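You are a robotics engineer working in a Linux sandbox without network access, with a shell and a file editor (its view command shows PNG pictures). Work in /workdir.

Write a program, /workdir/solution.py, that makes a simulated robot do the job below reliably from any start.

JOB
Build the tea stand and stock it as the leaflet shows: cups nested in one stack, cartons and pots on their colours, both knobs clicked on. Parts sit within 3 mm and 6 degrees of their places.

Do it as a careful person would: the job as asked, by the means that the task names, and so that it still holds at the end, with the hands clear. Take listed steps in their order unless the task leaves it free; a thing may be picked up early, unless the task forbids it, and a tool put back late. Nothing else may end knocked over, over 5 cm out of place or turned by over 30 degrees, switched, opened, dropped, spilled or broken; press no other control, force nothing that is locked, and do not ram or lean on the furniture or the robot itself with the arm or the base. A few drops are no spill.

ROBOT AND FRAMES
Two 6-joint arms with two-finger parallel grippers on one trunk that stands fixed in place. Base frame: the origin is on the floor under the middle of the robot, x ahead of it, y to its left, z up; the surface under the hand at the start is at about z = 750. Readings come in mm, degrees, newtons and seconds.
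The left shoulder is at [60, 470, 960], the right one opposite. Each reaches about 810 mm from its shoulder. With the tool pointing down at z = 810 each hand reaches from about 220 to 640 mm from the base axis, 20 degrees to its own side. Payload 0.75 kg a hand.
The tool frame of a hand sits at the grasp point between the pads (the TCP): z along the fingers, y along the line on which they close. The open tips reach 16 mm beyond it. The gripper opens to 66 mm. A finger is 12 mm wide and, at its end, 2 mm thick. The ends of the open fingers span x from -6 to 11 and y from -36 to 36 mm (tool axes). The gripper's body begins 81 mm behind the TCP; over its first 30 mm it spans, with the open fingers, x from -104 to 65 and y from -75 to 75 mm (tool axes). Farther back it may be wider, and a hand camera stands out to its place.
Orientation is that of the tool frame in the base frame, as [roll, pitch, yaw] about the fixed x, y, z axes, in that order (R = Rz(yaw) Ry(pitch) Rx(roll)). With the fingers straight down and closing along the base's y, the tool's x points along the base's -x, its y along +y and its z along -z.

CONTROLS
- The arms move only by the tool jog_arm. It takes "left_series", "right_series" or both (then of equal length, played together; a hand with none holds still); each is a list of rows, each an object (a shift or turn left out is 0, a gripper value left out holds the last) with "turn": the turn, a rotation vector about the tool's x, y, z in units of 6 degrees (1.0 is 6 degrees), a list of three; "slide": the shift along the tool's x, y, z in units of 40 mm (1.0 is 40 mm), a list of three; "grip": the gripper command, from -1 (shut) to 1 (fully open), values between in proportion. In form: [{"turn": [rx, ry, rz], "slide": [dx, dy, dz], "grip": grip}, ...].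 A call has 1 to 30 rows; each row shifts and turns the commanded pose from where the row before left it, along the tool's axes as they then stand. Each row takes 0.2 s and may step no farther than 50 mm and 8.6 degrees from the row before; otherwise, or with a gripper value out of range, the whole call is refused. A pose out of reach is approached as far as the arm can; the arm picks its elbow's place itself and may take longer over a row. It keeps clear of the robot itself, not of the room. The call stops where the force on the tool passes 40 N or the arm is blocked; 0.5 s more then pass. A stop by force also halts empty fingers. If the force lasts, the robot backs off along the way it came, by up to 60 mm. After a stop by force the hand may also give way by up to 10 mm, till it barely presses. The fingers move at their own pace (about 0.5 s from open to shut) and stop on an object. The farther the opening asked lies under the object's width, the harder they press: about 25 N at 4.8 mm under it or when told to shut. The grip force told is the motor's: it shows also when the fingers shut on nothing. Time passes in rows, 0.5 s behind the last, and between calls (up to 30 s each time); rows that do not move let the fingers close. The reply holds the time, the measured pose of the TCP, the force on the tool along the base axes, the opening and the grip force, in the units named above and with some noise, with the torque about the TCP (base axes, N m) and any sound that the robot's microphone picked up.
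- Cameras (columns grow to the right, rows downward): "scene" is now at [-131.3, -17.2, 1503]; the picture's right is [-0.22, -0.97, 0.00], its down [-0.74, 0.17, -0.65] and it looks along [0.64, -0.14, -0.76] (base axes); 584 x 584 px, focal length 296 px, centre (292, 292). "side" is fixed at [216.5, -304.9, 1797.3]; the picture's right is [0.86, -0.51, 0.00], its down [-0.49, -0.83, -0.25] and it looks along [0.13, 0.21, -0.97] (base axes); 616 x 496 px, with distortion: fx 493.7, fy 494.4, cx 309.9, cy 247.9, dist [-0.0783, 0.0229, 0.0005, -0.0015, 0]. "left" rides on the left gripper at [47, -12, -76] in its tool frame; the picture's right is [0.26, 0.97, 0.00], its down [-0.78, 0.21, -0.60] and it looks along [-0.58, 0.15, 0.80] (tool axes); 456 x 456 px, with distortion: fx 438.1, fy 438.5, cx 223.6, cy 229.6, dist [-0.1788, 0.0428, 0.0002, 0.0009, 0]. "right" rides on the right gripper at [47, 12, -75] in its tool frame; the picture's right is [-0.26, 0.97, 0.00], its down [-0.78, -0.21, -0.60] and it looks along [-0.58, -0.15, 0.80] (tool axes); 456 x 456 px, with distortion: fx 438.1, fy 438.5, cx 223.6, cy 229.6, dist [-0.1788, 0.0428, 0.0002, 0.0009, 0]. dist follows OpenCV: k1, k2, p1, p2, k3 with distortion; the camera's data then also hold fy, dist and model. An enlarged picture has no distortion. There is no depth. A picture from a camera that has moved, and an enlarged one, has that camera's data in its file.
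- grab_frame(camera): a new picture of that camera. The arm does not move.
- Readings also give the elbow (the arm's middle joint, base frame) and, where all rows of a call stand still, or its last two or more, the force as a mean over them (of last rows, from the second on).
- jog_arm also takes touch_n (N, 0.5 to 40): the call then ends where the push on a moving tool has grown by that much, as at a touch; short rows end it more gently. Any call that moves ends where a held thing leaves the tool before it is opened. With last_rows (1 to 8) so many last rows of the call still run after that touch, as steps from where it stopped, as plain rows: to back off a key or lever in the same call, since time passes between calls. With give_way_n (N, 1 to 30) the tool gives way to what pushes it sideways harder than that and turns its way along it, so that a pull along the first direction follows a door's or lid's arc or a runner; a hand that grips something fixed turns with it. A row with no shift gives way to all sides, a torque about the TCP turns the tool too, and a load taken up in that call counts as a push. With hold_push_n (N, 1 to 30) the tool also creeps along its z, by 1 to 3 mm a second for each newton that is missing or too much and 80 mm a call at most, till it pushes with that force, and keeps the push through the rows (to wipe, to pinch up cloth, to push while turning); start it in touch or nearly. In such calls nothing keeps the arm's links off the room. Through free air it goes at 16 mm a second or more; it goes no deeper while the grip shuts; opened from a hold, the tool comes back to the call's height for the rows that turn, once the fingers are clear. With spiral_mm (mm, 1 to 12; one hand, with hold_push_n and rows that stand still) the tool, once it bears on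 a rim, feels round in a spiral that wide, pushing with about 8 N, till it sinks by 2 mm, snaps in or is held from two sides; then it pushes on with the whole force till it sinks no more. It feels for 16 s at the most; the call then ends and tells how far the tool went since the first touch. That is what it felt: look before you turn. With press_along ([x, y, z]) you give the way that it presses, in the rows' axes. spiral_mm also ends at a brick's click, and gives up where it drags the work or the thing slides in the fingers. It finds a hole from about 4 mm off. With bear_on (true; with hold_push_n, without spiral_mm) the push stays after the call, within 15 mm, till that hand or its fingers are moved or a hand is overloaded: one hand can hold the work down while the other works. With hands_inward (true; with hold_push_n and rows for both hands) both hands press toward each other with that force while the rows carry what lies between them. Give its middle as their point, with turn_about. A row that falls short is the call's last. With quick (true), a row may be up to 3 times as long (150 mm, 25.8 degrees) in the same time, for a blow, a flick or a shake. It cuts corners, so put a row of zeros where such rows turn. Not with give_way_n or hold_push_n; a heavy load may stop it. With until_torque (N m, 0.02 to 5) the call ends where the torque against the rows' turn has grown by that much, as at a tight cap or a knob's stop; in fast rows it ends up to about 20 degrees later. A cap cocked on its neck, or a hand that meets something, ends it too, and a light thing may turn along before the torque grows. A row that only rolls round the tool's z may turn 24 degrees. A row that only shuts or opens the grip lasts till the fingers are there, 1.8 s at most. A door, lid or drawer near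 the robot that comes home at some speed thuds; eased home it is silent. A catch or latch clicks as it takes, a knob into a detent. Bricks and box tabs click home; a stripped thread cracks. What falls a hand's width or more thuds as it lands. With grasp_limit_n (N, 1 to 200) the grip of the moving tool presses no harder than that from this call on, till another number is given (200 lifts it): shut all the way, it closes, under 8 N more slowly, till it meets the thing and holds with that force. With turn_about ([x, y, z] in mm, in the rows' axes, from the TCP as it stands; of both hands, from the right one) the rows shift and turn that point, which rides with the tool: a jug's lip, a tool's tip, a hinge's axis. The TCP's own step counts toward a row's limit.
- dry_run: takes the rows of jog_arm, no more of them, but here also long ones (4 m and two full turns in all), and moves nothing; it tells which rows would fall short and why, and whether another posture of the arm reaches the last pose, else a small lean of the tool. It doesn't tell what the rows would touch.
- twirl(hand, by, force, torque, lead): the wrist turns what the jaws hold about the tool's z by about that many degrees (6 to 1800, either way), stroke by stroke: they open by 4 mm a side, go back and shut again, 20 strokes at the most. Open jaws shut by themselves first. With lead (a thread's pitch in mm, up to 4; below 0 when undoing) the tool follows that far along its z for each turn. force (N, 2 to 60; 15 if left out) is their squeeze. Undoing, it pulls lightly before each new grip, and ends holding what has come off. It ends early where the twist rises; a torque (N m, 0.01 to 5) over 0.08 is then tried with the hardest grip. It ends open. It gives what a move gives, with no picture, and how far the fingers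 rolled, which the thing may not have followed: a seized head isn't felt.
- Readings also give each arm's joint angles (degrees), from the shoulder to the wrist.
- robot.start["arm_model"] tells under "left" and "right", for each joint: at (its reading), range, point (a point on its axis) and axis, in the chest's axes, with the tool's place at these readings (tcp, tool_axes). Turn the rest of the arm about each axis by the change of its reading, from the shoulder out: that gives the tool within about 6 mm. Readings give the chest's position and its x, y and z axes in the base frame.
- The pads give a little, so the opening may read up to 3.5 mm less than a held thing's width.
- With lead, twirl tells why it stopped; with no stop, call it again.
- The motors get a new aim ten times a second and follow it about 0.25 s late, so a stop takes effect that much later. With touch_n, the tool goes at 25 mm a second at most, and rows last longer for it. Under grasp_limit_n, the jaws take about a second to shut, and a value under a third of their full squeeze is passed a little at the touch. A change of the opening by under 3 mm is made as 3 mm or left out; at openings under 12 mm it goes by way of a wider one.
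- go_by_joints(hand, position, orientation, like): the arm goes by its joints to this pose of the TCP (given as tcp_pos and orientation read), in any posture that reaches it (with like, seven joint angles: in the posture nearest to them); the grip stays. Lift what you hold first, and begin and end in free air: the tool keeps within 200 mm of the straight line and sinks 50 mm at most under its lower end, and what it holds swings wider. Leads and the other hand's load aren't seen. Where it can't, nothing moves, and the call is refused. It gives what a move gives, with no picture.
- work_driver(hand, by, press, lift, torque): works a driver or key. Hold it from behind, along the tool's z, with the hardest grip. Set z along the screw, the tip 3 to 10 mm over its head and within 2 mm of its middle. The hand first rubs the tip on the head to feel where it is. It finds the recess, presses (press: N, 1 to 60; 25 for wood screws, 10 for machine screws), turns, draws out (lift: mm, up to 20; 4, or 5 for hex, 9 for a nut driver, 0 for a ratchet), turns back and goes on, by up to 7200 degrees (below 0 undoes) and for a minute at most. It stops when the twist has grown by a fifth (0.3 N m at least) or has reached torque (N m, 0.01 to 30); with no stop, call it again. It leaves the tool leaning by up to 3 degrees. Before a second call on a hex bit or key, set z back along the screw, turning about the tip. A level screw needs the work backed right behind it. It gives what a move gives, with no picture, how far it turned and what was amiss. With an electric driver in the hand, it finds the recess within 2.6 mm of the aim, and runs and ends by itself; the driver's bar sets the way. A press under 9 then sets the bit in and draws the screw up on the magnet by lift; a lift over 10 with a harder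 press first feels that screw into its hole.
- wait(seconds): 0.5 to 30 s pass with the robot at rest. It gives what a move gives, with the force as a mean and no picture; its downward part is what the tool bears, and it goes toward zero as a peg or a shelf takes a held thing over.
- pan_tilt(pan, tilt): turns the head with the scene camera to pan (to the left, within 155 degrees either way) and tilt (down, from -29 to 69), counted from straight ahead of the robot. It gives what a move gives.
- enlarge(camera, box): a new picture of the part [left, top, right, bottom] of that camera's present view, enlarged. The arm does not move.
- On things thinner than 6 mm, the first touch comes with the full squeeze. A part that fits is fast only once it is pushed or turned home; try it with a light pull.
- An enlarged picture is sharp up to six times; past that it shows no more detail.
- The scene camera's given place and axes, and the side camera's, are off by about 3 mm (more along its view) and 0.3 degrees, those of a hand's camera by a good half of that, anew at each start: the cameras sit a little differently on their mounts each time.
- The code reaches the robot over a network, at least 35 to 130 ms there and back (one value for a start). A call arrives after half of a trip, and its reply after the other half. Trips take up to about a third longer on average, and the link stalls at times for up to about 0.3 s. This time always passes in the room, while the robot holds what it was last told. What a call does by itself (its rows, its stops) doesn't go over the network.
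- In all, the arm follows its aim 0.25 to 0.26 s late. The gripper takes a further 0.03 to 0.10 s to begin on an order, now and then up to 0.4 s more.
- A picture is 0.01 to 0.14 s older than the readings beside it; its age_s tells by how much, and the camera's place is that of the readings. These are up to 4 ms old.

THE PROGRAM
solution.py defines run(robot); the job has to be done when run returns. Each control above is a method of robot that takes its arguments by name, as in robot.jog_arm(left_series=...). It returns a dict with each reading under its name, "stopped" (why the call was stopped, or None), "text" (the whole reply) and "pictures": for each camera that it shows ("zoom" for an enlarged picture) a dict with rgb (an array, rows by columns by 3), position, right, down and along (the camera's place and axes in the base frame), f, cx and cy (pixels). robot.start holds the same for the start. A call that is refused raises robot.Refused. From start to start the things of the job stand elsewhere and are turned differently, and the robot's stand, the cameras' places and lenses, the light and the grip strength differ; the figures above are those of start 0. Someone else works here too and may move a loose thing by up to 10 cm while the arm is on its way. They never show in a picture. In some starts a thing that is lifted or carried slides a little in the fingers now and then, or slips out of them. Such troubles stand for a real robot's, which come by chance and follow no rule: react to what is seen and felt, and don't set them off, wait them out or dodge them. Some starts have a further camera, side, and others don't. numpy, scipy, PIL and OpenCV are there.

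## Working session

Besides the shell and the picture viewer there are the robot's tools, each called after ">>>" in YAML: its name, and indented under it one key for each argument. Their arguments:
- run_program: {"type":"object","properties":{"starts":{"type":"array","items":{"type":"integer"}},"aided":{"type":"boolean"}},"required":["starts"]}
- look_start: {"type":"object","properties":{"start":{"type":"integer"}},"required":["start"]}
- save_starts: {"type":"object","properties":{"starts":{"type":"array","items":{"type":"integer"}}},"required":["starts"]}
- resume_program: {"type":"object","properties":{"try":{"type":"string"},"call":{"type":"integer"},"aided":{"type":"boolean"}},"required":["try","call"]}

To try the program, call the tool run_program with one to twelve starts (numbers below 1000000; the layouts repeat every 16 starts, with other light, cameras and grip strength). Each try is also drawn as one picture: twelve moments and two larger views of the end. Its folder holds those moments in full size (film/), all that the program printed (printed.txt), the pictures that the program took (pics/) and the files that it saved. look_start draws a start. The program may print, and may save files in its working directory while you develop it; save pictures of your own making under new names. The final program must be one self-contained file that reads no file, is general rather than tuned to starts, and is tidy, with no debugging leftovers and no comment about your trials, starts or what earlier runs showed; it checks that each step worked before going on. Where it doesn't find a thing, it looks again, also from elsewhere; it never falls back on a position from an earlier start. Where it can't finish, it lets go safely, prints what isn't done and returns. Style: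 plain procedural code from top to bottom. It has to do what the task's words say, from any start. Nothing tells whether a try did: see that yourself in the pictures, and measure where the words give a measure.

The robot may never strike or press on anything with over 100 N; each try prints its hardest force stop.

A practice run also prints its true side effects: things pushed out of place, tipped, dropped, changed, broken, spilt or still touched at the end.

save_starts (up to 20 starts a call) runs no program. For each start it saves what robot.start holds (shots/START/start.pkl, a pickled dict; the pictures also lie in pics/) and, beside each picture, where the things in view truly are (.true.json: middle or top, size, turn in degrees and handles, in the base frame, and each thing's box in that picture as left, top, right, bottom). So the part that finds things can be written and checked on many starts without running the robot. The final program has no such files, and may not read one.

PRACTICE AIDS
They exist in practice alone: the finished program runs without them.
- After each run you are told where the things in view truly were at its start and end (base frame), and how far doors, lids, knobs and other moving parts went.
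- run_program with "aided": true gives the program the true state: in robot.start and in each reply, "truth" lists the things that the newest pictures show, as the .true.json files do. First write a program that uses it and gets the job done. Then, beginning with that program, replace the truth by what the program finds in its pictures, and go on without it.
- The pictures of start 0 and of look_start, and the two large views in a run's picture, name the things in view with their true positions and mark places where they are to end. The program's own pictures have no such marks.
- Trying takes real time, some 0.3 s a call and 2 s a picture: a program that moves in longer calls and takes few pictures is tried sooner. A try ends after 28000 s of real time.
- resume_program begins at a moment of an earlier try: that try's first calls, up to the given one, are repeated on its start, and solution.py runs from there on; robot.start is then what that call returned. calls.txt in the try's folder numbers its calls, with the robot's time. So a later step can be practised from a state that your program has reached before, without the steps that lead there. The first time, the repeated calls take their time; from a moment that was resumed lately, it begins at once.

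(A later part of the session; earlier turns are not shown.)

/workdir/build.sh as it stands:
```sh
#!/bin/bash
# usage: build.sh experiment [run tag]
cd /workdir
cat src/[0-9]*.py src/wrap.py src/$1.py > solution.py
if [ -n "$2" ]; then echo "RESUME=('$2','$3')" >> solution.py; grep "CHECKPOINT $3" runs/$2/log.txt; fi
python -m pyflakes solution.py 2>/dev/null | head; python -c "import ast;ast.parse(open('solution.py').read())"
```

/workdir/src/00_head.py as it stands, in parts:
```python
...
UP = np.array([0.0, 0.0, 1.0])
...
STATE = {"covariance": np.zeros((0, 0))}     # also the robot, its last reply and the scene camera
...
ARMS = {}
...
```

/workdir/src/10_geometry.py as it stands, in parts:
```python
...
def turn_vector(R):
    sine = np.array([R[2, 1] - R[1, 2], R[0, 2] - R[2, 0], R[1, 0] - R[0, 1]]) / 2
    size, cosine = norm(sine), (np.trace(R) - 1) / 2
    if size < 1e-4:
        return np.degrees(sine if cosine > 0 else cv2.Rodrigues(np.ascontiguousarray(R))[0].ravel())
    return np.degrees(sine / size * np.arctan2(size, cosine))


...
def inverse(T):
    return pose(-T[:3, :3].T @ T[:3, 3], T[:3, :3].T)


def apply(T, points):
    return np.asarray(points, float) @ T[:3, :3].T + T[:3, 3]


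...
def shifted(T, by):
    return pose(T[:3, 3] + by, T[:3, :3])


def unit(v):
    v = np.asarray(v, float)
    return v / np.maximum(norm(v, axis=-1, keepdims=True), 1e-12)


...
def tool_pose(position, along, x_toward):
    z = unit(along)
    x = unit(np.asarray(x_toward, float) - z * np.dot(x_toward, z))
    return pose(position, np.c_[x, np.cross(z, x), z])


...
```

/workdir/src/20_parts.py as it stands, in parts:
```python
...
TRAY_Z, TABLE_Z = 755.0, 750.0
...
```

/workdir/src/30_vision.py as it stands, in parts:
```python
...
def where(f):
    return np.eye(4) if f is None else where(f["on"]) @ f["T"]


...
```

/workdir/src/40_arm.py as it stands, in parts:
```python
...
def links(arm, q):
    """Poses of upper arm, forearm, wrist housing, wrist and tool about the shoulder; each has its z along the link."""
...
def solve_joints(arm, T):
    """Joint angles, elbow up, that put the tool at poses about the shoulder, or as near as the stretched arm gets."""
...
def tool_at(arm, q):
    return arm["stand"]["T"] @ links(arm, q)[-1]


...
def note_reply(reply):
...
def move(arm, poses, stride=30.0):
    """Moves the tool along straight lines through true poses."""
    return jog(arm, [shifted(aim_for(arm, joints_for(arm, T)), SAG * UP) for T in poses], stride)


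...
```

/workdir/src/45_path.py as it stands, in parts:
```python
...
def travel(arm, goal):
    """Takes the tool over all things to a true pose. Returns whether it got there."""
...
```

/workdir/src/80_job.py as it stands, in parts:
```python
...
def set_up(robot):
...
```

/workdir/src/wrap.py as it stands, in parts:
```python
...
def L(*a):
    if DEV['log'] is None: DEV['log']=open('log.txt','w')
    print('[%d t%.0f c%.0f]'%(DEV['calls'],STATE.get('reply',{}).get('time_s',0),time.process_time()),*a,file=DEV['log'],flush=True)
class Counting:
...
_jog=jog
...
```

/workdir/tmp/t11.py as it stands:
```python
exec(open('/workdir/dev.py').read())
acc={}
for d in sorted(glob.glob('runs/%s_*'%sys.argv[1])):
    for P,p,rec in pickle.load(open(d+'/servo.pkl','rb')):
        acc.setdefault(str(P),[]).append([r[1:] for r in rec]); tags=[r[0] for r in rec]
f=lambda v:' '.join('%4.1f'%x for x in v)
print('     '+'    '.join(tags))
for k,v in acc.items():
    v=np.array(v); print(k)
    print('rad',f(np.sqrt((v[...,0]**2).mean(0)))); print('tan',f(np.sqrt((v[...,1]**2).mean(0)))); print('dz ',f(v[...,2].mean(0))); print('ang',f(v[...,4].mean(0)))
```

View /workdir/tmp/a.png

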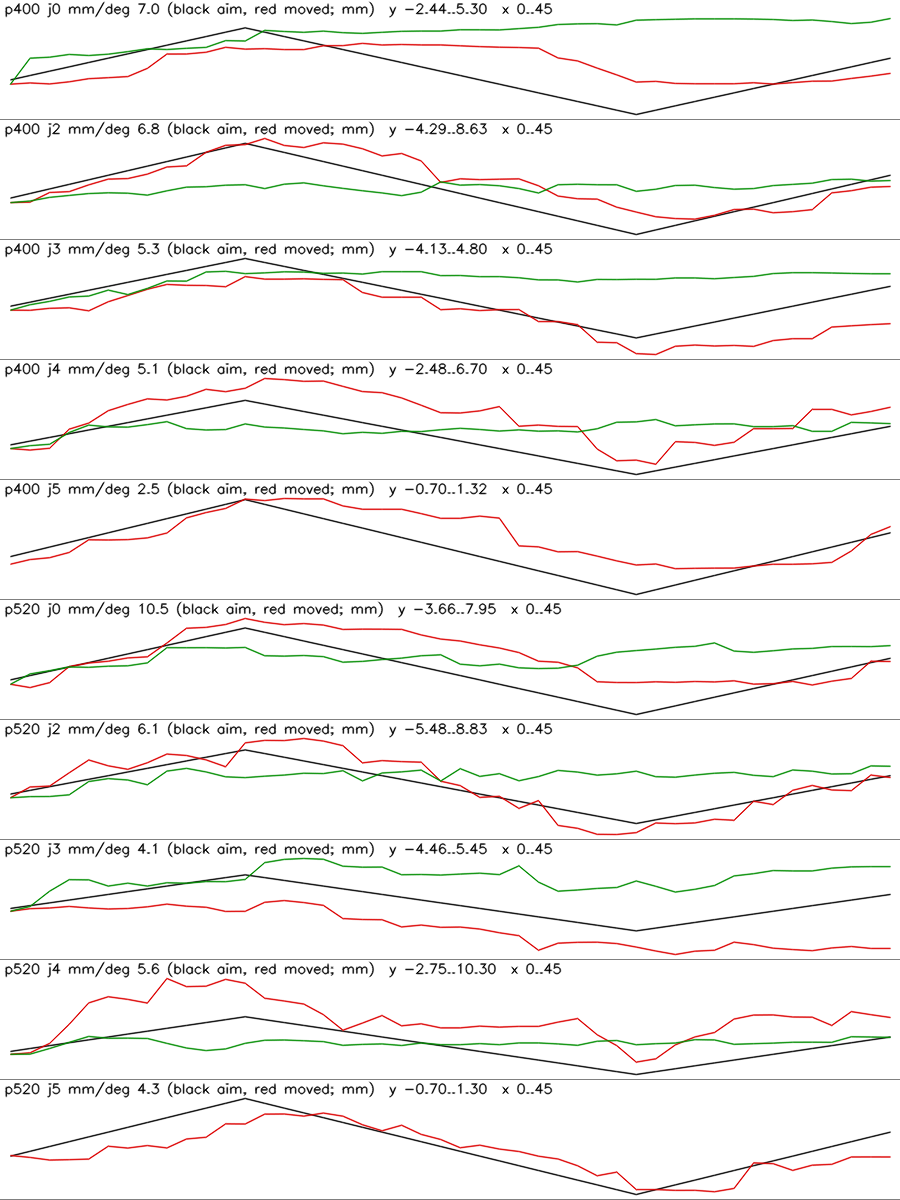

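```bash
cd /workdir; cat > src/e14.py <<'E'
RESUME=None
def inch(arm,pt,e,dz,P):
    q=solve_joints(arm,inverse(arm['shoulder'])@shifted(arm['aim'],dz*UP))
    f=lambda a:apply(tool_at(arm,a),pt)
    J=np.array([(f(arm['q']+.01*d)-f(arm['q']))*100 for d in np.eye(6)]).T
    js=P['js']; q[js]+=np.linalg.lstsq(J[:2,js],P['g']*e[:2],rcond=None)[0]
    w=np.array(P['w'],float); w[4]*=P['s4']
    qs=[q+w]*P['hold']+[q]
    rows=[]; aims=[arm['shoulder']@links(arm,a)[-1] for a in qs]
    return _jog(arm,aims,30)
def run(robot):
    robot=Counting(robot); set_up(robot); STATE['floor']=TRAY_Z+160; out=[]
    for arm in ARMS.values(): travel(arm,tool_pose((300,arm['side']*520,1080),-UP,(-1,0,0)))
    arm=ARMS['right']; s=-1; rnd=np.random.default_rng(int(robot.start['right_tcp_pos'][0]*10)); pt=np.array([0,0,65.])
    V=[dict(w=(0,0,0,.7,.7,0),js=[3,4],hold=1,s4=1),dict(w=(0,0,0,1.2,1.2,0),js=[3,4],hold=1,s4=1),dict(w=(0,0,0,1.0,1.0,0),js=[3,4],hold=2,s4=1),
       dict(w=(0,0,0,1.0,1.0,0),js=[3,4],hold=2,s4=-1),dict(w=(0,0,0,0,0,0),js=[3,4],hold=0,s4=1)]
    for P in V:
      P['g']=.8
      for p,z in (((400,s*250,1000),(0,0,-1)),((460,s*140,1000),(.2,-s*.2,-1)),((520,s*60,1000),(.4,-s*.4,-1))):
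        T=tool_pose(p,z,(0,s,0)); travel(arm,shifted(T,50*UP)); move(arm,[T])
        target=apply(where(arm['tool']),pt); rec=[]
        def go(dz,tag):
            tool=where(arm['tool']); e=target-apply(tool,pt)
            inch(arm,pt,e,dz,P); t2=where(arm['tool'])
            rad=unit((T[:3,3]-arm['shoulder'][:3,3])*(1,1,0)); e=apply(t2,pt)-target
            rec.append((tag,e@rad,e@np.cross(UP,rad),apply(t2,pt)[2]-apply(tool,pt)[2],dz,norm(turn_vector(T[:3,:3]@t2[:3,:3].T))))
        for dz in (8,5,4,3): go(-dz,'a')
        for rep in range(2):
            target=target+np.r_[rnd.normal(size=2)*.8,0]
            for dz in (0,0,0): go(dz,'h')
            for dz in (1.5,1.5,3): go(-dz,'d')
        out.append((dict(P),p,rec))
    pickle.dump(out,open('servo.pkl','wb'))
E
./build.sh e14
```

```text
(no output)
```

>>> run_program:
  starts: [2,4]

```text
start 2: the program ran to its end; ended at 341 s after 280 calls; force stops 0; side effects: none; picture: runs/027_start2/film.png
truly, at the start (base frame, mm): stand base middle [481.0, -142.0, 768.0], turned -90.0 degrees; long wall middle [388.0, -142.0, 783.0], turned -90.0 degrees; long wall middle [335.0, -142.0, 783.0], turned -90.0 degrees; short divider middle [533.0, -347.0, 788.0], turned -90.0 degrees; short divider middle [533.0, -387.0, 788.0], turned -90.0 degrees; tall end panel middle [534.0, -427.0, 833.0], turned -90.0 degrees; tall end panel middle [534.0, -467.0, 833.0], turned -90.0 degrees; top rail middle [584.0, -141.0, 776.0], turned -90.0 degrees; small tea cup middle [319.0, 178.0, 786.0], turned 171.0 degrees; small tea cup middle [450.0, 200.0, 786.0], turned 152.0 degrees; small tea cup middle [542.0, 196.0, 786.0], turned 6.0 degrees; small tea cup middle [345.0, 80.0,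 786.0], turned -90.0 degrees; small tea cup middle [440.0, 80.0, 786.0], turned -90.0 degrees; tea carton middle [336.0, -462.0, 794.0], turned 58.0 degrees; tea carton middle [350.0, -526.0, 789.0], turned -91.0 degrees; tea carton middle [411.0, -347.0, 794.0], turned -90.0 degrees
truly, at the end (base frame, mm): stand base middle [481.0, -142.0, 768.0], turned -90.0 degrees; long wall middle [388.0, -142.0, 783.0], turned -90.0 degrees; long wall middle [335.0, -142.0, 783.0], turned -90.0 degrees; short divider middle [533.0, -347.0, 788.0], turned -90.0 degrees; short divider middle [533.0, -387.0, 788.0], turned -90.0 degrees; tall end panel middle [534.0, -427.0, 833.0], turned -90.0 degrees; tall end panel middle [534.0, -467.0, 833.0], turned -90.0 degrees; top rail middle [584.0, -141.0, 776.0], turned -90.0 degrees; small tea cup middle [319.0, 178.0, 786.0], turned 171.0 degrees; small tea cup middle [450.0, 200.0, 786.0], turned 152.0 degrees; small tea cup middle [542.0, 196.0, 786.0], turned 6.0 degrees; small tea cup middle [345.0, 80.0, 786.0], turned -90.0 degrees; small tea cup middle [440.0, 80.0, 786.0], turned -90.0 degrees; tea carton middle [336.0, -462.0, 794.0], turned 58.0 degrees; tea carton middle [350.0, -526.0, 789.0], turned -91.0 degrees; tea carton middle [411.0, -347.0, 794.0], turned -90.0 degrees

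start 4: the program ran to its end; ended at 328 s after 284 calls; force stops 0; side effects: none; picture: runs/027_start4/film.png
truly, at the start (base frame, mm): stand base middle [534.0, 10.0, 768.0], turned -90.0 degrees; long wall middle [441.0, 10.0, 783.0], turned -90.0 degrees; long wall middle [388.0, 10.0, 783.0], turned -90.0 degrees; short divider middle [585.0, -195.0, 788.0], turned -90.0 degrees; short divider middle [585.0, -235.0, 788.0], turned -90.0 degrees; tall end panel middle [585.0, -275.0, 833.0], turned -90.0 degrees; tall end panel middle [585.0, -315.0, 833.0], turned -90.0 degrees; top rail middle [637.0, 10.0, 776.0], turned -90.0 degrees; small tea cup middle [403.0, 325.0, 786.0], turned -90.0 degrees; small tea cup middle [503.0, 325.0, 786.0], turned -90.0 degrees; small tea cup middle [632.0, 348.0, 786.0], turned -171.0 degrees; small tea cup middle [412.0, 218.0, 786.0], turned 105.0 degrees; small tea cup middle [493.0, 232.0, 786.0], turned -90.0 degrees; tea carton middle [463.0, -255.0, 794.0], turned -90.0 degrees; tea carton middle [479.0, -322.0, 794.0], turned 141.0 degrees; tea carton middle [482.0, -192.0, 794.0], turned 135.0 degrees
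truly, at the end (base frame, mm): stand base middle [534.0, 10.0, 768.0], turned -90.0 degrees; long wall middle [441.0, 10.0, 783.0], turned -90.0 degrees; long wall middle [388.0, 10.0, 783.0], turned -90.0 degrees; short divider middle [585.0, -195.0, 788.0], turned -90.0 degrees; short divider middle [585.0, -235.0, 788.0], turned -90.0 degrees; tall end panel middle [585.0, -275.0, 833.0], turned -90.0 degrees; tall end panel middle [585.0, -315.0, 833.0], turned -90.0 degrees; top rail middle [637.0, 10.0, 776.0], turned -90.0 degrees; small tea cup middle [403.0, 325.0, 786.0], turned -90.0 degrees; small tea cup middle [503.0, 325.0, 786.0], turned -90.0 degrees; small tea cup middle [632.0, 348.0, 786.0], turned -171.0 degrees; small tea cup middle [412.0, 218.0, 786.0], turned 105.0 degrees; small tea cup middle [493.0, 232.0, 786.0], turned -90.0 degrees; tea carton middle [463.0, -255.0, 794.0], turned -90.0 degrees; tea carton middle [479.0, -322.0, 794.0], turned 141.0 degrees; tea carton middle [482.0, -192.0, 794.0], turned 135.0 degrees
```

```bash
cd /workdir; python tmp/t11.py 027
```

```text
     a    a    a    a    h    h    h    d    d    d    h    h    h    d    d    d
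{'w': (0, 0, 0, 0.7, 0.7, 0), 'js': [3, 4], 'hold': 1, 's4': 1, 'g': 0.8}
rad  0.8  1.0  0.9  0.9  0.8  1.1  0.9  0.7  0.9  0.9  1.2  0.7  1.0  1.0  1.1  0.8
tan  1.5  0.8  1.1  0.8  0.5  0.8  0.4  0.8  0.7  0.6  0.6  1.0  0.3  0.3  0.8  0.7
dz  -8.6 -6.4 -3.2 -2.7 -1.3 -0.5  0.1 -0.9 -0.7 -2.0 -1.0 -0.6 -0.3 -0.6 -0.7 -2.9
ang  0.8  0.8  0.9  0.8  0.7  0.9  0.8  0.8  0.8  0.8  0.8  0.8  0.7  0.8  0.8  0.8
{'w': (0, 0, 0, 1.2, 1.2, 0), 'js': [3, 4], 'hold': 1, 's4': 1, 'g': 0.8}
rad  0.8  1.1  0.6  1.0  0.9  1.1  1.0  1.7  0.9  1.2  1.5  1.6  1.0  0.7  1.1  2.1
tan  1.7  0.7  0.4  1.0  0.6  0.7  0.6  1.0  0.7  0.6  0.6  0.7  0.8  0.6  0.6  1.0
dz  -8.1 -5.2 -2.9 -3.7 -0.7 -0.0 -0.1 -0.1 -1.7 -2.4 -1.2 -0.2 -0.2 -0.7 -0.6 -1.1
ang  0.8  0.9  0.8  1.0  0.7  0.8  0.7  0.8  0.7  0.8  0.9  0.7  0.7  0.7  0.7  1.0
{'w': (0, 0, 0, 1.0, 1.0, 0), 'js': [3, 4], 'hold': 2, 's4': 1, 'g': 0.8}
rad  0.7  0.9  1.2  1.2  1.1  1.2  1.3  1.0  1.3  0.7  0.7  1.3  1.2  0.6  1.4  1.4
tan  1.9  1.0  0.7  1.1  0.9  0.6  0.6  0.5  0.9  1.2  0.6  0.5  0.8  0.9  0.9  0.8
dz  -7.8 -5.0 -3.8 -1.9 -1.2 -0.3 -0.3 -0.6 -0.9 -2.2 -1.0 -0.4 -0.3 -0.1 -0.5 -2.3
ang  1.0  0.9  0.8  0.9  0.9  0.9  0.9  0.9  0.9  0.7  0.9  0.9  0.8  0.8  0.8  0.9
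{'w': (0, 0, 0, 1.0, 1.0, 0), 'js': [3, 4], 'hold': 2, 's4': -1, 'g': 0.8}
rad  1.4  0.7  0.9  1.1  1.3  0.9  1.3  1.2  0.8  1.0  0.9  1.0  0.7  1.8  1.2  1.2
tan  1.4  0.8  0.6  0.7  0.7  0.6  0.5  0.4  1.1  0.7  0.8  0.8  0.5  0.6  0.6  0.7
dz  -8.5 -4.2 -3.9 -2.0 -1.7 -0.2 -0.2 -0.6 -1.0 -2.6 -0.3 -0.5  0.4  0.1 -1.7 -2.5
ang  1.0  0.8  0.9  0.8  0.9  0.9  0.8  0.8  0.8  0.9  0.9  0.9  0.6  0.5  0.8  0.7
{'w': (0, 0, 0, 0, 0, 0), 'js': [3, 4], 'hold': 0, 's4': 1, 'g': 0.8}
rad  0.9  0.7  1.4  0.5  0.7  0.7  0.8  0.8  0.7  0.9  0.9  0.6  0.8  0.5  0.8  0.6
tan  0.1  0.3  0.3  0.5  0.8  0.5  0.4  0.4  0.8  0.6  0.6  0.6  0.3  0.4  0.4  0.7
dz  -6.4 -3.7 -3.6 -3.3 -0.8 -0.2 -0.5 -0.6 -1.7 -1.3 -0.2 -0.3 -0.3 -0.3 -2.2 -2.1
ang  1.0  0.9  0.8  0.8  0.8  0.8  0.9  0.8  0.8  0.9  0.6  0.7  0.7  0.7  0.8  0.8
```

```bash
cd /workdir; cat > src/e15.py <<'E'
RESUME=None
def run(robot):
    robot=Counting(robot); set_up(robot); STATE['floor']=TRAY_Z+160; out=[]
    for arm in ARMS.values(): travel(arm,tool_pose((300,arm['side']*520,1080),-UP,(-1,0,0)))
    arm=ARMS['right']; s=-1; pt=np.array([0,0,65.])
    T=tool_pose((460,s*140,1000),(.2,-s*.2,-1),(0,s,0)); travel(arm,shifted(T,50*UP)); move(arm,[T])
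    q0=solve_joints(arm,inverse(arm['shoulder'])@arm['aim']); A=lambda q:arm['shoulder']@links(arm,q)[-1]
    back=np.array([1.2,-2,-2,1.5,2,1.5]); rad=unit((T[:3,3]-arm['shoulder'][:3,3])*(1,1,0)); tan=np.cross(UP,rad)
    P0=apply(A(q0),pt)
    for n in (1,4):
      for mode in ('same','rad','tan'):
        rec=[]
        for k in range(8 if mode=='same' else 16):
            d={'same':0,'rad':rad,'tan':tan}[mode]*.25*k
            q=solve_joints(arm,inverse(arm['shoulder'])@shifted(A(q0),d))
            _jog(arm,[A(q+back),A(q+back)]+[A(q+back*(1-(i+1)/n)) for i in range(n)],49)
            a=apply(arm['reading'],pt)-P0-d; j=solve_joints(arm,inverse(arm['shoulder'])@arm['reading'])-q
            note_reply(robot.wait(seconds=1.0)); b=apply(arm['reading'],pt)-P0-d
            L(n,mode,k,np.array([a@rad,a@tan,a[2]]),'later',np.array([(b-a)@rad,(b-a)@tan,(b-a)[2]]),j)
E
./build.sh e15
```

```text
(no output)
```

>>> run_program:
  starts: [2]

```text
start 2: the program ran to its end; ended at 275 s after 164 calls; force stops 0; side effects: none; picture: runs/028_start2/film.png
truly, at the start (base frame, mm): stand base middle [481.0, -142.0, 768.0], turned -90.0 degrees; long wall middle [388.0, -142.0, 783.0], turned -90.0 degrees; long wall middle [335.0, -142.0, 783.0], turned -90.0 degrees; short divider middle [533.0, -347.0, 788.0], turned -90.0 degrees; short divider middle [533.0, -387.0, 788.0], turned -90.0 degrees; tall end panel middle [534.0, -427.0, 833.0], turned -90.0 degrees; tall end panel middle [534.0, -467.0, 833.0], turned -90.0 degrees; top rail middle [584.0, -141.0, 776.0], turned -90.0 degrees; small tea cup middle [319.0, 178.0, 786.0], turned 171.0 degrees; small tea cup middle [450.0, 200.0, 786.0], turned 152.0 degrees; small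 tea cup middle [542.0, 196.0, 786.0], turned 6.0 degrees; small tea cup middle [345.0, 80.0, 786.0], turned -90.0 degrees; small tea cup middle [440.0, 80.0, 786.0], turned -90.0 degrees; tea carton middle [336.0, -462.0, 794.0], turned 58.0 degrees; tea carton middle [350.0, -526.0, 789.0], turned -91.0 degrees; tea carton middle [411.0, -347.0, 794.0], turned -90.0 degrees
truly, at the end (base frame, mm): stand base middle [481.0, -142.0, 768.0], turned -90.0 degrees; long wall middle [388.0, -142.0, 783.0], turned -90.0 degrees; long wall middle [335.0, -142.0, 783.0], turned -90.0 degrees; short divider middle [533.0, -347.0, 788.0], turned -90.0 degrees; short divider middle [533.0, -387.0, 788.0], turned -90.0 degrees; tall end panel middle [534.0, -427.0, 833.0], turned -90.0 degrees; tall end panel middle [534.0, -467.0, 833.0], turned -90.0 degrees; top rail middle [584.0, -141.0, 776.0], turned -90.0 degrees; small tea cup middle [319.0, 178.0, 786.0], turned 171.0 degrees; small tea cup middle [450.0, 200.0, 786.0], turned 152.0 degrees; small tea cup middle [542.0, 196.0, 786.0], turned 6.0 degrees; small tea cup middle [345.0, 80.0, 786.0], turned -90.0 degrees; small tea cup middle [440.0, 80.0, 786.0], turned -90.0 degrees; tea carton middle [336.0, -462.0, 794.0], turned 58.0 degrees; tea carton middle [350.0, -526.0, 789.0], turned -91.0 degrees; tea carton middle [411.0, -347.0, 794.0], turned -90.0 degrees
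```

```bash
cd /workdir; grep later runs/028_start2/log.txt | cut -d']' -f2-
```

```text
 1 same 0 [ 1.3  -1.82  7.06] later [-0.13 -0.2  -0.42] [ 0.01 -0.33 -0.71 -0.43  0.49  0.19]
 1 same 1 [ 0.78 -0.26  4.64] later [-0.07 -0.72 -1.2 ] [ 0.18 -0.34 -0.25 -0.45  0.11  0.44]
 1 same 2 [-0.05 -0.64  4.89] later [-0.13 -0.15 -0.6 ] [ 0.08 -0.38 -0.28 -0.32  0.34  0.4 ]
 1 same 3 [-0.84 -0.63  4.07] later [-0.31 -0.56 -0.94] [ 0.04 -0.46 -0.01 -0.24  0.23  0.33]
 1 same 4 [1.5  1.08 3.92] later [-0.01 -0.65 -0.82] [ 0.39 -0.12 -0.47 -0.59  0.17  0.67]
 1 same 5 [0.64 1.02 3.37] later [-0.37 -0.61 -1.12] [ 0.31 -0.15 -0.35 -0.44  0.24  0.54]
 1 same 6 [0.43 1.08 1.61] later [ 0.09 -0.2  -1.2 ] [ 0.23 -0.28  0.22 -0.24 -0.32  0.43]
 1 same 7 [1.05 0.42 1.67] later [-0.31 -0.51 -0.64] [ 0.24 -0.04 -0.2  -0.41 -0.02  0.46]
 1 rad 0 [0.97 4.3  3.59] later [-0.4  -0.33 -1.72] [ 0.58 -0.13 -0.42 -0.26  0.24  0.68]
 1 rad 1 [0.08 3.03 5.14] later [ 0.12 -0.5  -1.72] [ 0.55 -0.5  -0.1  -0.5   0.12  0.63]
 1 rad 2 [3.32 0.69 6.66] later [ 0.29 -0.75 -0.7 ] [ 0.15  0.14 -1.37 -0.15  0.72  0.18]
 1 rad 3 [2.39 0.33 7.31] later [-0.22 -0.74 -1.52] [ 0.19  0.05 -1.39 -0.33  0.94  0.24]
 1 rad 4 [0.6  0.68 7.19] later [-0.22 -0.76 -1.64] [ 0.19 -0.26 -0.9  -0.27  0.84  0.22]
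 1 rad 5 [ 0.61 -1.1   5.94] later [-0.58 -1.51 -1.94] [ 0.12 -0.41 -0.4  -0.52  0.31  0.2 ]
 1 rad 6 [ 0.6  -1.59  6.49] later [-0.16 -0.54 -0.5 ] [-0.13 -0.23 -0.81 -0.08  0.75  0.05]
 1 rad 7 [1.11 1.17 7.06] later [ 0.05 -0.56 -1.4 ] [ 0.38 -0.37 -0.64 -0.54  0.46  0.57]
 1 rad 8 [1.64 1.69 5.61] later [-0.67 -0.49 -1.64] [ 0.37 -0.09 -0.84 -0.41  0.53  0.52]
 1 rad 9 [1.08 0.51 6.61] later [-0.48 -0.25 -1.92] [ 0.16 -0.21 -0.85 -0.23  0.68  0.38]
 1 rad 10 [0.5  2.64 4.46] later [-0.1  -0.61 -1.94] [ 0.54 -0.47  0.01 -0.56 -0.1   0.63]
 1 rad 11 [0.34 1.49 4.59] later [-0.11 -0.43 -0.82] [ 0.39 -0.3  -0.33 -0.49  0.29  0.54]
 1 rad 12 [2.25 3.99 4.37] later [ 0.12 -0.5  -0.72] [ 0.58  0.2  -1.1  -0.34  0.65  0.7 ]
 1 rad 13 [3.13 2.17 2.84] later [-0.5  -0.91 -1.86] [ 0.53  0.17 -0.71 -0.64  0.03  0.62]
 1 rad 14 [-0.97  1.99  0.77] later [ 0.02 -0.92 -1.4 ] [ 0.32 -0.44  0.59 -0.22 -0.39  0.29]
 1 rad 15 [ 2.77 -0.28  4.59] later [-0.13 -1.59 -2.42] [ 0.01  0.26 -1.22 -0.09  0.66  0.1 ]
 1 tan 0 [0.05 1.43 6.52] later [ 0.13 -0.64 -0.62] [ 0.4  -0.47 -0.44 -0.54  0.48  0.48]
 1 tan 1 [-1.   -1.35  3.87] later [ 0.   -0.79 -1.02] [ 0.   -0.5   0.09 -0.32  0.15  0.11]
 1 tan 2 [-0.92  3.43  3.47] later [-0.1  -0.45 -0.72] [ 0.5  -0.47  0.11 -0.28  0.11  0.5 ]
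 1 tan 3 [0.76 2.2  4.12] later [-0.18 -0.38 -0.92] [ 0.48 -0.28 -0.26 -0.53  0.12  0.45]
 1 tan 4 [1.36 2.9  4.49] later [ 0.13 -0.63 -1.3 ] [ 0.52 -0.07 -0.68 -0.45  0.42  0.86]
 1 tan 5 [1.65 1.27 4.92] later [-0.23 -0.6  -1.12] [ 0.41 -0.1  -0.69 -0.6   0.37  0.7 ]
 1 tan 6 [-0.07  0.36  4.49] later [-0.51 -0.63 -0.72] [ 0.27 -0.39 -0.18 -0.49  0.23  0.52]
 1 tan 7 [ 0.17 -0.34  2.25] later [-0.5  -0.12 -1.44] [ 0.11 -0.16 -0.14 -0.31  0.12  0.3 ]
 1 tan 8 [-1.36  2.29  2.94] later [-0.79 -0.96 -2.33] [ 0.46 -0.77  0.73 -0.47 -0.44  0.52]
 1 tan 9 [0.48 2.21 3.46] later [-0.27 -0.95 -1.44] [ 0.49 -0.46  0.17 -0.55 -0.27  0.58]
 1 tan 10 [-0.67  2.64  3.59] later [-0.19 -0.23 -1.4 ] [ 0.52 -0.5   0.16 -0.5  -0.    0.57]
 1 tan 11 [1.18 3.86 6.89] later [-0.04 -0.37 -0.52] [ 0.59 -0.13 -1.04 -0.38  0.85  0.63]
 1 tan 12 [-1.4   3.01  3.97] later [-0.03 -0.51 -1.52] [ 0.45 -0.57  0.18 -0.27  0.15  0.44]
 1 tan 13 [-0.24  1.8   2.99] later [-0.13 -0.16 -0.92] [ 0.33 -0.38  0.09 -0.3  -0.03  0.34]
 1 tan 14 [-0.2   0.99  1.95] later [-0.01 -0.64 -0.9 ] [ 0.24 -0.23  0.02 -0.29  0.03  0.23]
 1 tan 15 [1.42 1.93 0.02] later [-0.24 -1.14 -0.9 ] [ 0.43 -0.07  0.2  -0.48 -0.54  0.28]
 4 same 0 [1.59 0.98 2.3 ] later [-0.28 -1.61 -0.72] [ 0.44 -0.04 -0.31 -0.71 -0.03  0.33]
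 4 same 1 [0.55 0.5  2.37] later [-0.4  -0.47 -1.49] [ 0.22 -0.15 -0.16 -0.35  0.06  0.22]
 4 same 2 [1.55 3.47 3.53] later [-0.2  -0.21 -0.52] [ 0.45 -0.13 -0.38 -0.17  0.06  0.46]
 4 same 3 [1.39 2.15 1.29] later [-0.79 -0.16 -2.11] [ 0.38 -0.02 -0.15 -0.31 -0.16  0.38]
 4 same 4 [1.1  0.72 3.49] later [-0.56 -0.2  -1.84] [ 0.12 -0.09 -0.46 -0.09  0.25  0.09]
 4 same 5 [0.74 1.31 3.03] later [-0.13 -0.15 -0.5 ] [ 0.35  0.   -0.56 -0.47  0.43  0.58]
 4 same 6 [0.15 1.74 4.07] later [-0.25 -0.45 -0.64] [ 0.37 -0.27 -0.31 -0.39  0.32  0.39]
 4 same 7 [1.36 2.34 3.65] later [-0.04 -1.68 -1.32] [ 0.31  0.09 -0.81 -0.14  0.55  0.18]
 4 rad 0 [1.87 1.57 3.57] later [-0.28 -0.16 -1.12] [ 0.44  0.09 -0.77 -0.59  0.39  0.61]
 4 rad 1 [0.72 0.55 2.55] later [-0.21 -0.11 -0.32] [ 0.33 -0.08 -0.32 -0.58  0.19  0.28]
 4 rad 2 [0.04 1.12 3.3 ] later [-0.13 -0.15 -0.5 ] [ 0.28 -0.08 -0.51 -0.35  0.54  0.37]
 4 rad 3 [0.33 1.53 3.45] later [-0.13 -0.2  -0.52] [ 0.21 -0.12 -0.43 -0.11  0.4   0.07]
 4 rad 4 [0.4  2.58 4.43] later [-0.57 -0.06 -1.14] [ 0.51 -0.09 -0.69 -0.51  0.65  0.74]
 4 rad 5 [0.84 1.43 2.77] later [-0.26 -0.3  -0.82] [ 0.33 -0.1  -0.32 -0.38  0.16  0.35]
 4 rad 6 [0.04 0.27 1.2 ] later [-0.25  0.2  -1.47] [ 0.11 -0.03 -0.18 -0.18  0.19  0.26]
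 4 rad 7 [0.79 0.25 2.28] later [-0.57 -0.2  -1.09] [ 0.14  0.18 -0.72 -0.24  0.59  0.2 ]
 4 rad 8 [1.97 1.83 3.87] later [-0.21 -0.08 -0.52] [ 0.24  0.16 -0.94 -0.09  0.56  0.31]
 4 rad 9 [0.96 0.07 2.97] later [-0.13 -0.15 -0.5 ] [ 0.11 -0.06 -0.42 -0.23  0.24  0.3 ]
 4 rad 10 [0.3  0.68 4.79] later [-0.92 -0.31 -1.51] [ 0.14 -0.28 -0.41 -0.16  0.39  0.33]
 4 rad 11 [0.55 0.99 4.94] later [-0.05 -0.25 -0.4 ] [ 0.19  0.24 -1.37 -0.19  1.32  0.43]
 4 rad 12 [0.51 1.52 4.61] later [ 0.29 -0.11 -0.42] [ 0.28 -0.31 -0.31 -0.26  0.24  0.5 ]
 4 rad 13 [1.06 0.53 3.89] later [-0.79 -0.85 -1.71] [ 0.1  -0.1  -0.52 -0.09  0.32  0.07]
 4 rad 14 [ 2.12 -0.74  5.  ] later [-0.53 -0.5  -0.64] [ 0.05  0.36 -1.53 -0.29  1.12  0.14]
 4 rad 15 [ 0.96 -0.91  5.18] later [-0.12 -0.3  -0.42] [ 0.07  0.17 -1.27 -0.38  1.12  0.17]
 4 tan 0 [2.09 0.64 4.97] later [ 0.17 -0.28 -1.32] [ 0.03  0.19 -1.19  0.08  0.8   0.17]
 4 tan 1 [ 3.01 -0.36  4.77] later [-0.57 -0.06 -1.04] [-0.03  0.38 -1.45 -0.02  0.85  0.03]
 4 tan 2 [ 2.03 -0.86  4.7 ] later [-0.18 -0.38 -0.62] [-0.04  0.35 -1.45 -0.12  1.08  0.02]
 4 tan 3 [2.48 0.21 6.12] later [-0.28 -0.17 -0.44] [ 0.13  0.36 -1.71 -0.23  1.25  0.22]
 4 tan 4 [0.62 0.83 5.13] later [-0.21 -0.08 -0.52] [ 0.28 -0.05 -0.89 -0.42  0.81  0.4 ]
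 4 tan 5 [ 0.13 -0.28  5.22] later [ 0.17 -0.27 -0.8 ] [ 0.05 -0.13 -0.78 -0.18  0.81  0.02]
 4 tan 6 [ 2.74 -0.45  5.28] later [-0.12 -0.3  -0.42] [ 0.02  0.57 -1.91 -0.16  1.39  0.38]
 4 tan 7 [ 1.53 -2.    6.13] later [-0.21 -0.08 -0.52] [-0.05  0.14 -1.37 -0.35  1.11  0.16]
 4 tan 8 [ 2.21 -0.71  3.46] later [-0.12 -0.3  -0.42] [-0.01  0.54 -1.54 -0.14  1.12  0.03]
 4 tan 9 [2.57 0.54 3.56] later [ 0.01 -0.14 -0.3 ] [ 0.15  0.61 -1.67 -0.22  1.17  0.31]
 4 tan 10 [ 1.45 -1.22  6.42] later [-0.06 -0.08 -0.5 ] [-0.05  0.14 -1.42 -0.18  1.19  0.03]
 4 tan 11 [1.1  0.15 5.55] later [-0.18 -0.38 -0.52] [ 0.28 -0.04 -0.97 -0.57  0.79  0.24]
 4 tan 12 [ 1.86 -1.45  5.35] later [-0.05 -0.23 -0.52] [-0.09  0.17 -1.26 -0.14  0.93  0.19]
 4 tan 13 [ 1.8  -0.16  6.21] later [-0.34 -0.25 -0.44] [ 0.06 -0.05 -1.02 -0.18  0.7   0.18]
 4 tan 14 [ 2.24 -3.49  4.31] later [-0.13 -0.15 -0.5 ] [-0.35  0.07 -0.85 -0.05  0.41 -0.27]
 4 tan 15 [ 1.07 -2.03  4.29] later [-0.12 -0.26 -0.5 ] [-0.19 -0.11 -0.58 -0.06  0.4  -0.02]
```

```bash
cd /workdir; cat > src/e15.py <<'E'
RESUME=None
def run(robot):
    robot=Counting(robot); set_up(robot); STATE['floor']=TRAY_Z+160; out=[]
    for arm in ARMS.values(): travel(arm,tool_pose((300,arm['side']*520,1080),-UP,(-1,0,0)))
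    arm=ARMS['right']; s=-1
    T=tool_pose((440,s*470,1000),(0,0,-1),(-1,0,0)); travel(arm,shifted(T,50*UP)); move(arm,[T])
    def rows(l): 
        r=robot.jog_arm(right_series=[{'slide':list(np.divide(a[:3],40)),'turn':list(np.divide(a[3:],6))} for a in l]); note_reply(r); return r
    Z=np.zeros(6)
    for name,v,n in (('zero',Z,1),('y12',(0,12,0,0,0,0),1),('y12 slow',(0,12,0,0,0,0),4),('xyz12 slow',(12,12,-12,0,0,0),4),('z12 slow',(0,0,-12,0,0,0),4),('rz3',(0,0,0,0,0,3),2),('rx3',(0,0,0,3,0,0),2),('y40',(0,40,0,0,0,0),8),('zero',Z,1)):
        v=np.array(v,float); rec=[]
        for k in range(12):
            r=rows([v,Z]+[-v/n]*n+[Z,Z]); rec.append(np.r_[r['right_tcp_pos'],r['right_orientation'][1],np.mod(r['right_orientation'],360)[[0,2]],r['right_contact_force']])
        rec=np.array(rec); L(name,'\n',(rec-rec.mean(0)).T.round(1))
E
./build.sh e15
```

```text
(no output)
```

>>> run_program:
  starts: [2]

```text
start 2: the program ran to its end; ended at 237 s after 112 calls; force stops 0; side effects: none; picture: runs/029_start2/film.png
truly, at the start (base frame, mm): stand base middle [481.0, -142.0, 768.0], turned -90.0 degrees; long wall middle [388.0, -142.0, 783.0], turned -90.0 degrees; long wall middle [335.0, -142.0, 783.0], turned -90.0 degrees; short divider middle [533.0, -347.0, 788.0], turned -90.0 degrees; short divider middle [533.0, -387.0, 788.0], turned -90.0 degrees; tall end panel middle [534.0, -427.0, 833.0], turned -90.0 degrees; tall end panel middle [534.0, -467.0, 833.0], turned -90.0 degrees; top rail middle [584.0, -141.0, 776.0], turned -90.0 degrees; small tea cup middle [319.0, 178.0, 786.0], turned 171.0 degrees; small tea cup middle [450.0, 200.0, 786.0], turned 152.0 degrees; small tea cup middle [542.0, 196.0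, 786.0], turned 6.0 degrees; small tea cup middle [345.0, 80.0, 786.0], turned -90.0 degrees; small tea cup middle [440.0, 80.0, 786.0], turned -90.0 degrees; tea carton middle [336.0, -462.0, 794.0], turned 58.0 degrees; tea carton middle [350.0, -526.0, 789.0], turned -91.0 degrees; tea carton middle [411.0, -347.0, 794.0], turned -90.0 degrees
truly, at the end (base frame, mm): stand base middle [481.0, -142.0, 768.0], turned -90.0 degrees; long wall middle [388.0, -142.0, 783.0], turned -90.0 degrees; long wall middle [335.0, -142.0, 783.0], turned -90.0 degrees; short divider middle [533.0, -347.0, 788.0], turned -90.0 degrees; short divider middle [533.0, -387.0, 788.0], turned -90.0 degrees; tall end panel middle [534.0, -427.0, 833.0], turned -90.0 degrees; tall end panel middle [534.0, -467.0, 833.0], turned -90.0 degrees; top rail middle [584.0, -141.0, 776.0], turned -90.0 degrees; small tea cup middle [319.0, 178.0, 786.0], turned 171.0 degrees; small tea cup middle [450.0, 200.0, 786.0], turned 152.0 degrees; small tea cup middle [542.0, 196.0, 786.0], turned 6.0 degrees; small tea cup middle [345.0, 80.0, 786.0], turned -90.0 degrees; small tea cup middle [440.0, 80.0, 786.0], turned -90.0 degrees; tea carton middle [336.0, -462.0, 794.0], turned 58.0 degrees; tea carton middle [350.0, -526.0, 789.0], turned -91.0 degrees; tea carton middle [411.0, -347.0, 794.0], turned -90.0 degrees
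```

```bash
cd /workdir; grep -v jog runs/029_start2/log.txt | tr -s ' '
```

```text
[16 t34 c1] zero 
 [[ 0.5 0.4 0.3 0.2 0.2 0.1 -0.1 -0.2 -0.2 -0.2 -0.3 -0.2]
 [-0.1 -0.1 -0.1 -0.2 -0.1 -0.1 0.1 0.1 0.1 0.1 0.2 0.3]
 [ 1. 0.7 0.5 0.4 0.2 -0. -0.1 -0.2 -0.4 -0.5 -0.6 -0.7]
 [ 0.2 0.2 0.1 0.1 -0. -0. -0. -0. -0.1 -0.1 -0.1 -0.1]
 [-0. -0. -0. -0. -0. -0. -0. -0. -0. -0. -0. -0. ]
 [-0. -0. -0. -0. -0. -0. -0. -0. -0. -0. -0. -0. ]
 [ 0.8 -0.1 0.3 -1.2 1. 0.1 0.7 -0.3 -0.5 0.7 -0.9 -0.2]
 [ 0.3 0.8 -0.5 0.9 -0.8 -0.3 0.2 0.7 0.2 -0.2 -0.1 -1.6]
 [ 1.9 -0.5 0.5 -0.9 0.9 0.7 -0.1 -0.1 -0.5 -0.4 -1.5 -0.2]]
[28 t54 c1] y12 
 [[-0. -0. 0.3 0.1 -0. -0.1 0.1 -0. -0.2 0.3 0.5 -0.9]
 [-1.1 -1.5 -1.6 -0.1 0.3 0.2 0.7 0. 1.3 1.3 0.3 -0.2]
 [ 1.3 1.2 0.9 0.6 0.4 0.2 0.1 -0.1 -0.2 -0.3 -2. -2.1]
 [-0. -0. 0.1 -0. -0. -0. -0. -0. -0. 0.1 0.2 -0.2]
 [-0. -0. -0. -0. -0. -0. -0. -0. 0.1 0.1 0.1 0.1]
 [-0.1 -0.1 -0.1 0. -0.1 0. -0.1 0. 0. 0. 0. 0. ]
 [ 2. -1.6 -2.4 1.4 1.6 0.8 1.5 0.2 1.6 -0.1 3.5 -8.8]
 [ 0.6 -0.5 -0.4 -0.3 -0.1 0.1 1. 0.6 -0.1 -0.4 -0.6 0.3]
 [ 0.5 -0.6 -1.2 0.5 0.8 1.1 0.5 -0.4 1. 1. 1.2 -4.5]]
[40 t81 c1] y12 slow 
 [[-0.3 -0.2 -0.1 -0.3 0.1 0.4 0.4 0.7 -0.2 -0.2 0.3 -0.3]
 [-0.8 -0.7 0.1 0.8 0.3 0.5 0. -0.7 0.1 0.4 -0.1 -0.2]
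 [-0.1 -0. -0.1 0.2 0.2 0.1 0.1 -0. 0.1 0.1 -0.2 -0.2]
 [-0. -0. -0. -0. 0.1 0.1 0.1 0.1 -0. -0. 0.1 -0. ]
 [ 0. 0. 0. 0. 0. 0. 0. 0. 0. 0. 0. 0. ]
 [ 0. 0. 0. 0. 0. 0. 0. 0. 0. 0. 0. 0. ]
 [-0.9 -2. 0. 1. -1.2 -4.3 -1.8 0.5 -0.9 3.5 3.7 2.3]
 [ 0.1 -0.1 -0.7 0.5 -0.8 0.5 0.3 0.6 0.1 0.1 -0.9 0.2]
 [-0.9 -1.2 -0.2 -0.5 0.4 -0.5 -0.7 1.2 -2.7 0.2 3.2 1.5]]
[52 t108 c2] xyz12 slow 
 [[-0.6 0.6 -0.4 -0. -0. 0.1 0.5 0.3 -0.4 -0.1 -0.2 0.4]
 [ 0.6 1. 0.5 0.3 -0.8 -1.8 0.3 1.1 -0.8 -0.1 -0.6 0.3]
 [-0.3 -0.6 0. -1. -0.4 0.1 1. -0.7 0. 0.4 0.8 0.2]
 [ 0. -0.1 0.1 -0.1 -0.1 -0.1 0.1 0. -0.1 0. -0.1 -0.1]
 [ 0. 0. 0. 0. 0. 0. 0. 0. 0. 0. 0. 0. ]
 [ 0. 0. 0. 0. 0. 0. 0. 0. 0. 0. 0. 0. ]
 [ 0.2 -0.5 1.5 -0.9 -0.8 -1.2 1.9 0.3 -1.3 1.1 -0.8 0.5]
 [-0. 0.4 0.2 -0.6 0.7 -0.4 0.4 -0.5 0.2 0.2 -0.6 0.2]
 [ 0.1 -0.4 0.4 -1.7 -0.2 -0.6 1.3 -0.2 -0.8 1.3 -0.1 0.4]]
[64 t135 c2] z12 slow 
 [[ 0.9 -0. -0.5 -0.2 -0.5 -0. 0.1 0.4 -0. 0.1 -0.4 0.2]
 [ 0.9 0.3 0.2 0.1 -0.1 -0.1 -0.2 -0.3 -0.1 -0.2 -0.3 -0.6]
 [ 1.4 -0.2 -0.3 -0.4 -0.1 0.2 0. 0.8 -0.7 -1.1 -0.8 0.6]
 [ 0.2 0.1 -0.1 -0. -0.1 -0. 0.1 0.1 -0. -0. -0.1 -0. ]
 [ 0. 0. 0. 0. 0. 0. 0. 0. 0. 0. 0. 0. ]
 [ 0. 0. 0. 0. 0. 0. 0. 0. 0. 0. 0. 0. ]
 [-0.9 -0.8 -0.3 1.4 1.2 -0.9 -0.9 -0.6 0.1 -0.1 1.5 0.2]
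 [ 0.2 -0.3 0.6 0.1 -0.7 -0.2 -0.2 -0.4 0.7 0.4 0.2 -0.8]
 [-0.2 0.5 0. -0.6 0.4 0.9 -0.4 -0.2 0.1 -0.4 -0.1 -0.1]]
[76 t158 c2] rz3 
 [[ 0. 0.5 0.4 0.3 0.3 0.3 0.4 -0.6 -0.9 -0.9 -0.4 0.1]
 [ 0.2 0.7 -0.2 0.3 -0.2 -0.1 0.5 0.6 0.1 0.3 -0.9 -1. ]
 [ 1.3 1. -0.1 -0.2 -0.3 -0.3 -0.3 -0.3 -0.2 -0.3 -0.4 -0.4]
 [-0.1 0.1 0.1 0.1 0.1 0.1 0.1 -0.2 -0.3 -0.3 -0.2 0. ]
 [ 0. -0.2 0.1 -0.1 0.1 0. -0.1 -0.2 0. -0.1 0.1 0. ]
 [ 0. 0.2 -0.1 0.2 -0.1 -0.3 0. 0.1 -0.1 0.2 -0.1 -0.2]
 [-1.3 1.5 2.9 5. -0.7 -0.4 0.3 -6. 0.3 1.7 -2.5 -1.1]
 [ 0.1 1.2 -1.5 0.3 0.1 -0.5 -0.4 -0.1 1. 0.2 -0.3 -0.5]
 [-0.1 2.2 1.5 1.7 0.1 -0.7 0.4 -2.7 -0.4 0.1 -2. -0.3]]
[88 t180 c2] rx3 
 [[ 0.5 0.3 -0.1 -0.3 -0.2 0.2 -0.3 0.2 -0. 0.1 -0.1 0.3]
 [-0.6 1.3 0.4 0.8 -0.2 -0.1 0. -0.6 -0.5 -0.4 -0.3 0. ]
 [ 0.3 0.3 -0.1 -0.1 0.1 0.1 0.1 -0.1 -0.2 -0.2 -0.3 -0.2]
 [ 0.1 0. -0.1 -0.1 -0.1 0. -0.1 0.1 0. 0. 0. 0. ]
 [-0.1 -0. -0. -0. -0. -0. -0. -0.1 0.1 0.1 0.2 0.1]
 [-0. 0.1 -0. 0.1 0.1 -0. -0. -0.1 -0.1 0.1 -0. -0. ]
 [ 2.3 -0.1 -0.8 2.3 -2.4 -0.6 -3. 1.5 1.7 2.7 0.3 -3.5]
 [-0.4 0.2 -0.1 -0. -0.5 0.5 0.4 -0.1 0.5 -0.1 -0.1 -0.2]
 [ 1.7 0.1 -1.4 1. -0.7 -0.3 -1.3 -0.2 1.2 0.8 0.5 -1.5]]
[100 t217 c2] y40 
 [[-0.2 0. 0.1 0. 0. 0. 0. 0. -0.8 0.7 0.1 -0.2]
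 [-1.1 -0. 0.4 1.4 -0.4 -0.9 -0.8 -0.3 0.1 -0.3 0.8 1.6]
 [ 0.2 -0.7 -0. -0. 0.1 0.1 0.3 0.2 0.4 -0.1 -0.2 -0.2]
 [ 0.1 -0. -0. -0. -0. -0. -0. -0. -0.2 0.3 0.1 -0. ]
 [ 0.1 -0. -0. -0. -0. -0. -0. -0. -0. -0. -0. -0. ]
 [-0. -0. -0. -0. -0. -0. -0. -0. -0. -0. -0. -0. ]
 [ 0.3 -3.5 4. 2.7 3.6 -1.5 -0.4 1.1 -0.6 3.1 -4.9 -3.4]
 [ 0.1 -0.6 0.2 -0.1 -0.6 0.5 0.1 0. -0.6 0.4 0.2 0.3]
 [ 1.6 -1.3 1. 0.6 0.1 -0.6 0.2 0.9 -0.7 1.5 -2.9 -0.7]]
[112 t237 c2] zero 
 [[-0.2 -0.1 -0.1 -0.1 0. 0. 0. 0. 0.1 0.1 0.1 0.1]
 [ 0.4 0.4 0.3 0.2 0.1 0.1 0. 0. -0.3 -0.4 -0.4 -0.5]
 [-0.1 -0.1 0. 0. 0. 0. 0. 0. 0. 0. 0. 0. ]
 [-0.1 0. 0. 0. 0. 0. 0. 0. 0. 0. 0. 0. ]
 [-0. -0. -0. -0. -0. -0. -0. -0. -0. -0. -0. -0. ]
 [-0. -0. -0. -0. -0. -0. -0. -0. -0. -0. -0. -0. ]
 [ 0.4 -0.5 0.4 -0.2 -1. -0.1 -0.2 0.4 0.3 0.3 0. 0.2]
 [ 0.2 0.5 0.7 0.2 -0.1 -0.4 -0.5 -0.2 -0.1 -0. -0.4 0.6]
 [ 0.7 0.5 -0.2 0.1 0.3 -0.6 0.7 -0.1 -0.6 0.2 -0.1 -0.4]]
```

```bash
cd /workdir; cat > src/e15.py <<'E'
RESUME=None
def run(robot):
    robot=Counting(robot); set_up(robot); STATE['floor']=TRAY_Z+160; out=[]
    for arm in ARMS.values(): travel(arm,tool_pose((300,arm['side']*520,1080),-UP,(-1,0,0)))
    arm=ARMS['right']; s=-1
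    T=tool_pose((440,s*470,1000),(0,0,-1),(-1,0,0)); travel(arm,shifted(T,50*UP)); move(arm,[T])
    def rows(l): 
        r=robot.jog_arm(right_series=[{'slide':list(np.divide(a[:3],40)),'turn':list(np.divide(a[3:],6))} for a in l]); note_reply(r); return r
    Z=np.zeros(6)
    for name,v in [('y%g'%d,(0,d,0,0,0,0)) for d in (0,.3,.8,1.3,2,3,6,12)]+[('rz%g'%d,(0,0,0,0,0,d)) for d in (.1,.3,.6,1.5)]:
        v=np.array(v,float); rec=[]
        for k in range(22):
            r=rows([v*(-1)**k]+[Z]*6); rec.append(np.r_[r['right_tcp_pos'],r['right_contact_force']])
        rec=np.array(rec); L(name,'\n',(rec-rec.mean(0)).T.round(1)[[0,1,3]])
E
./build.sh e15
```

```text
(no output)
```

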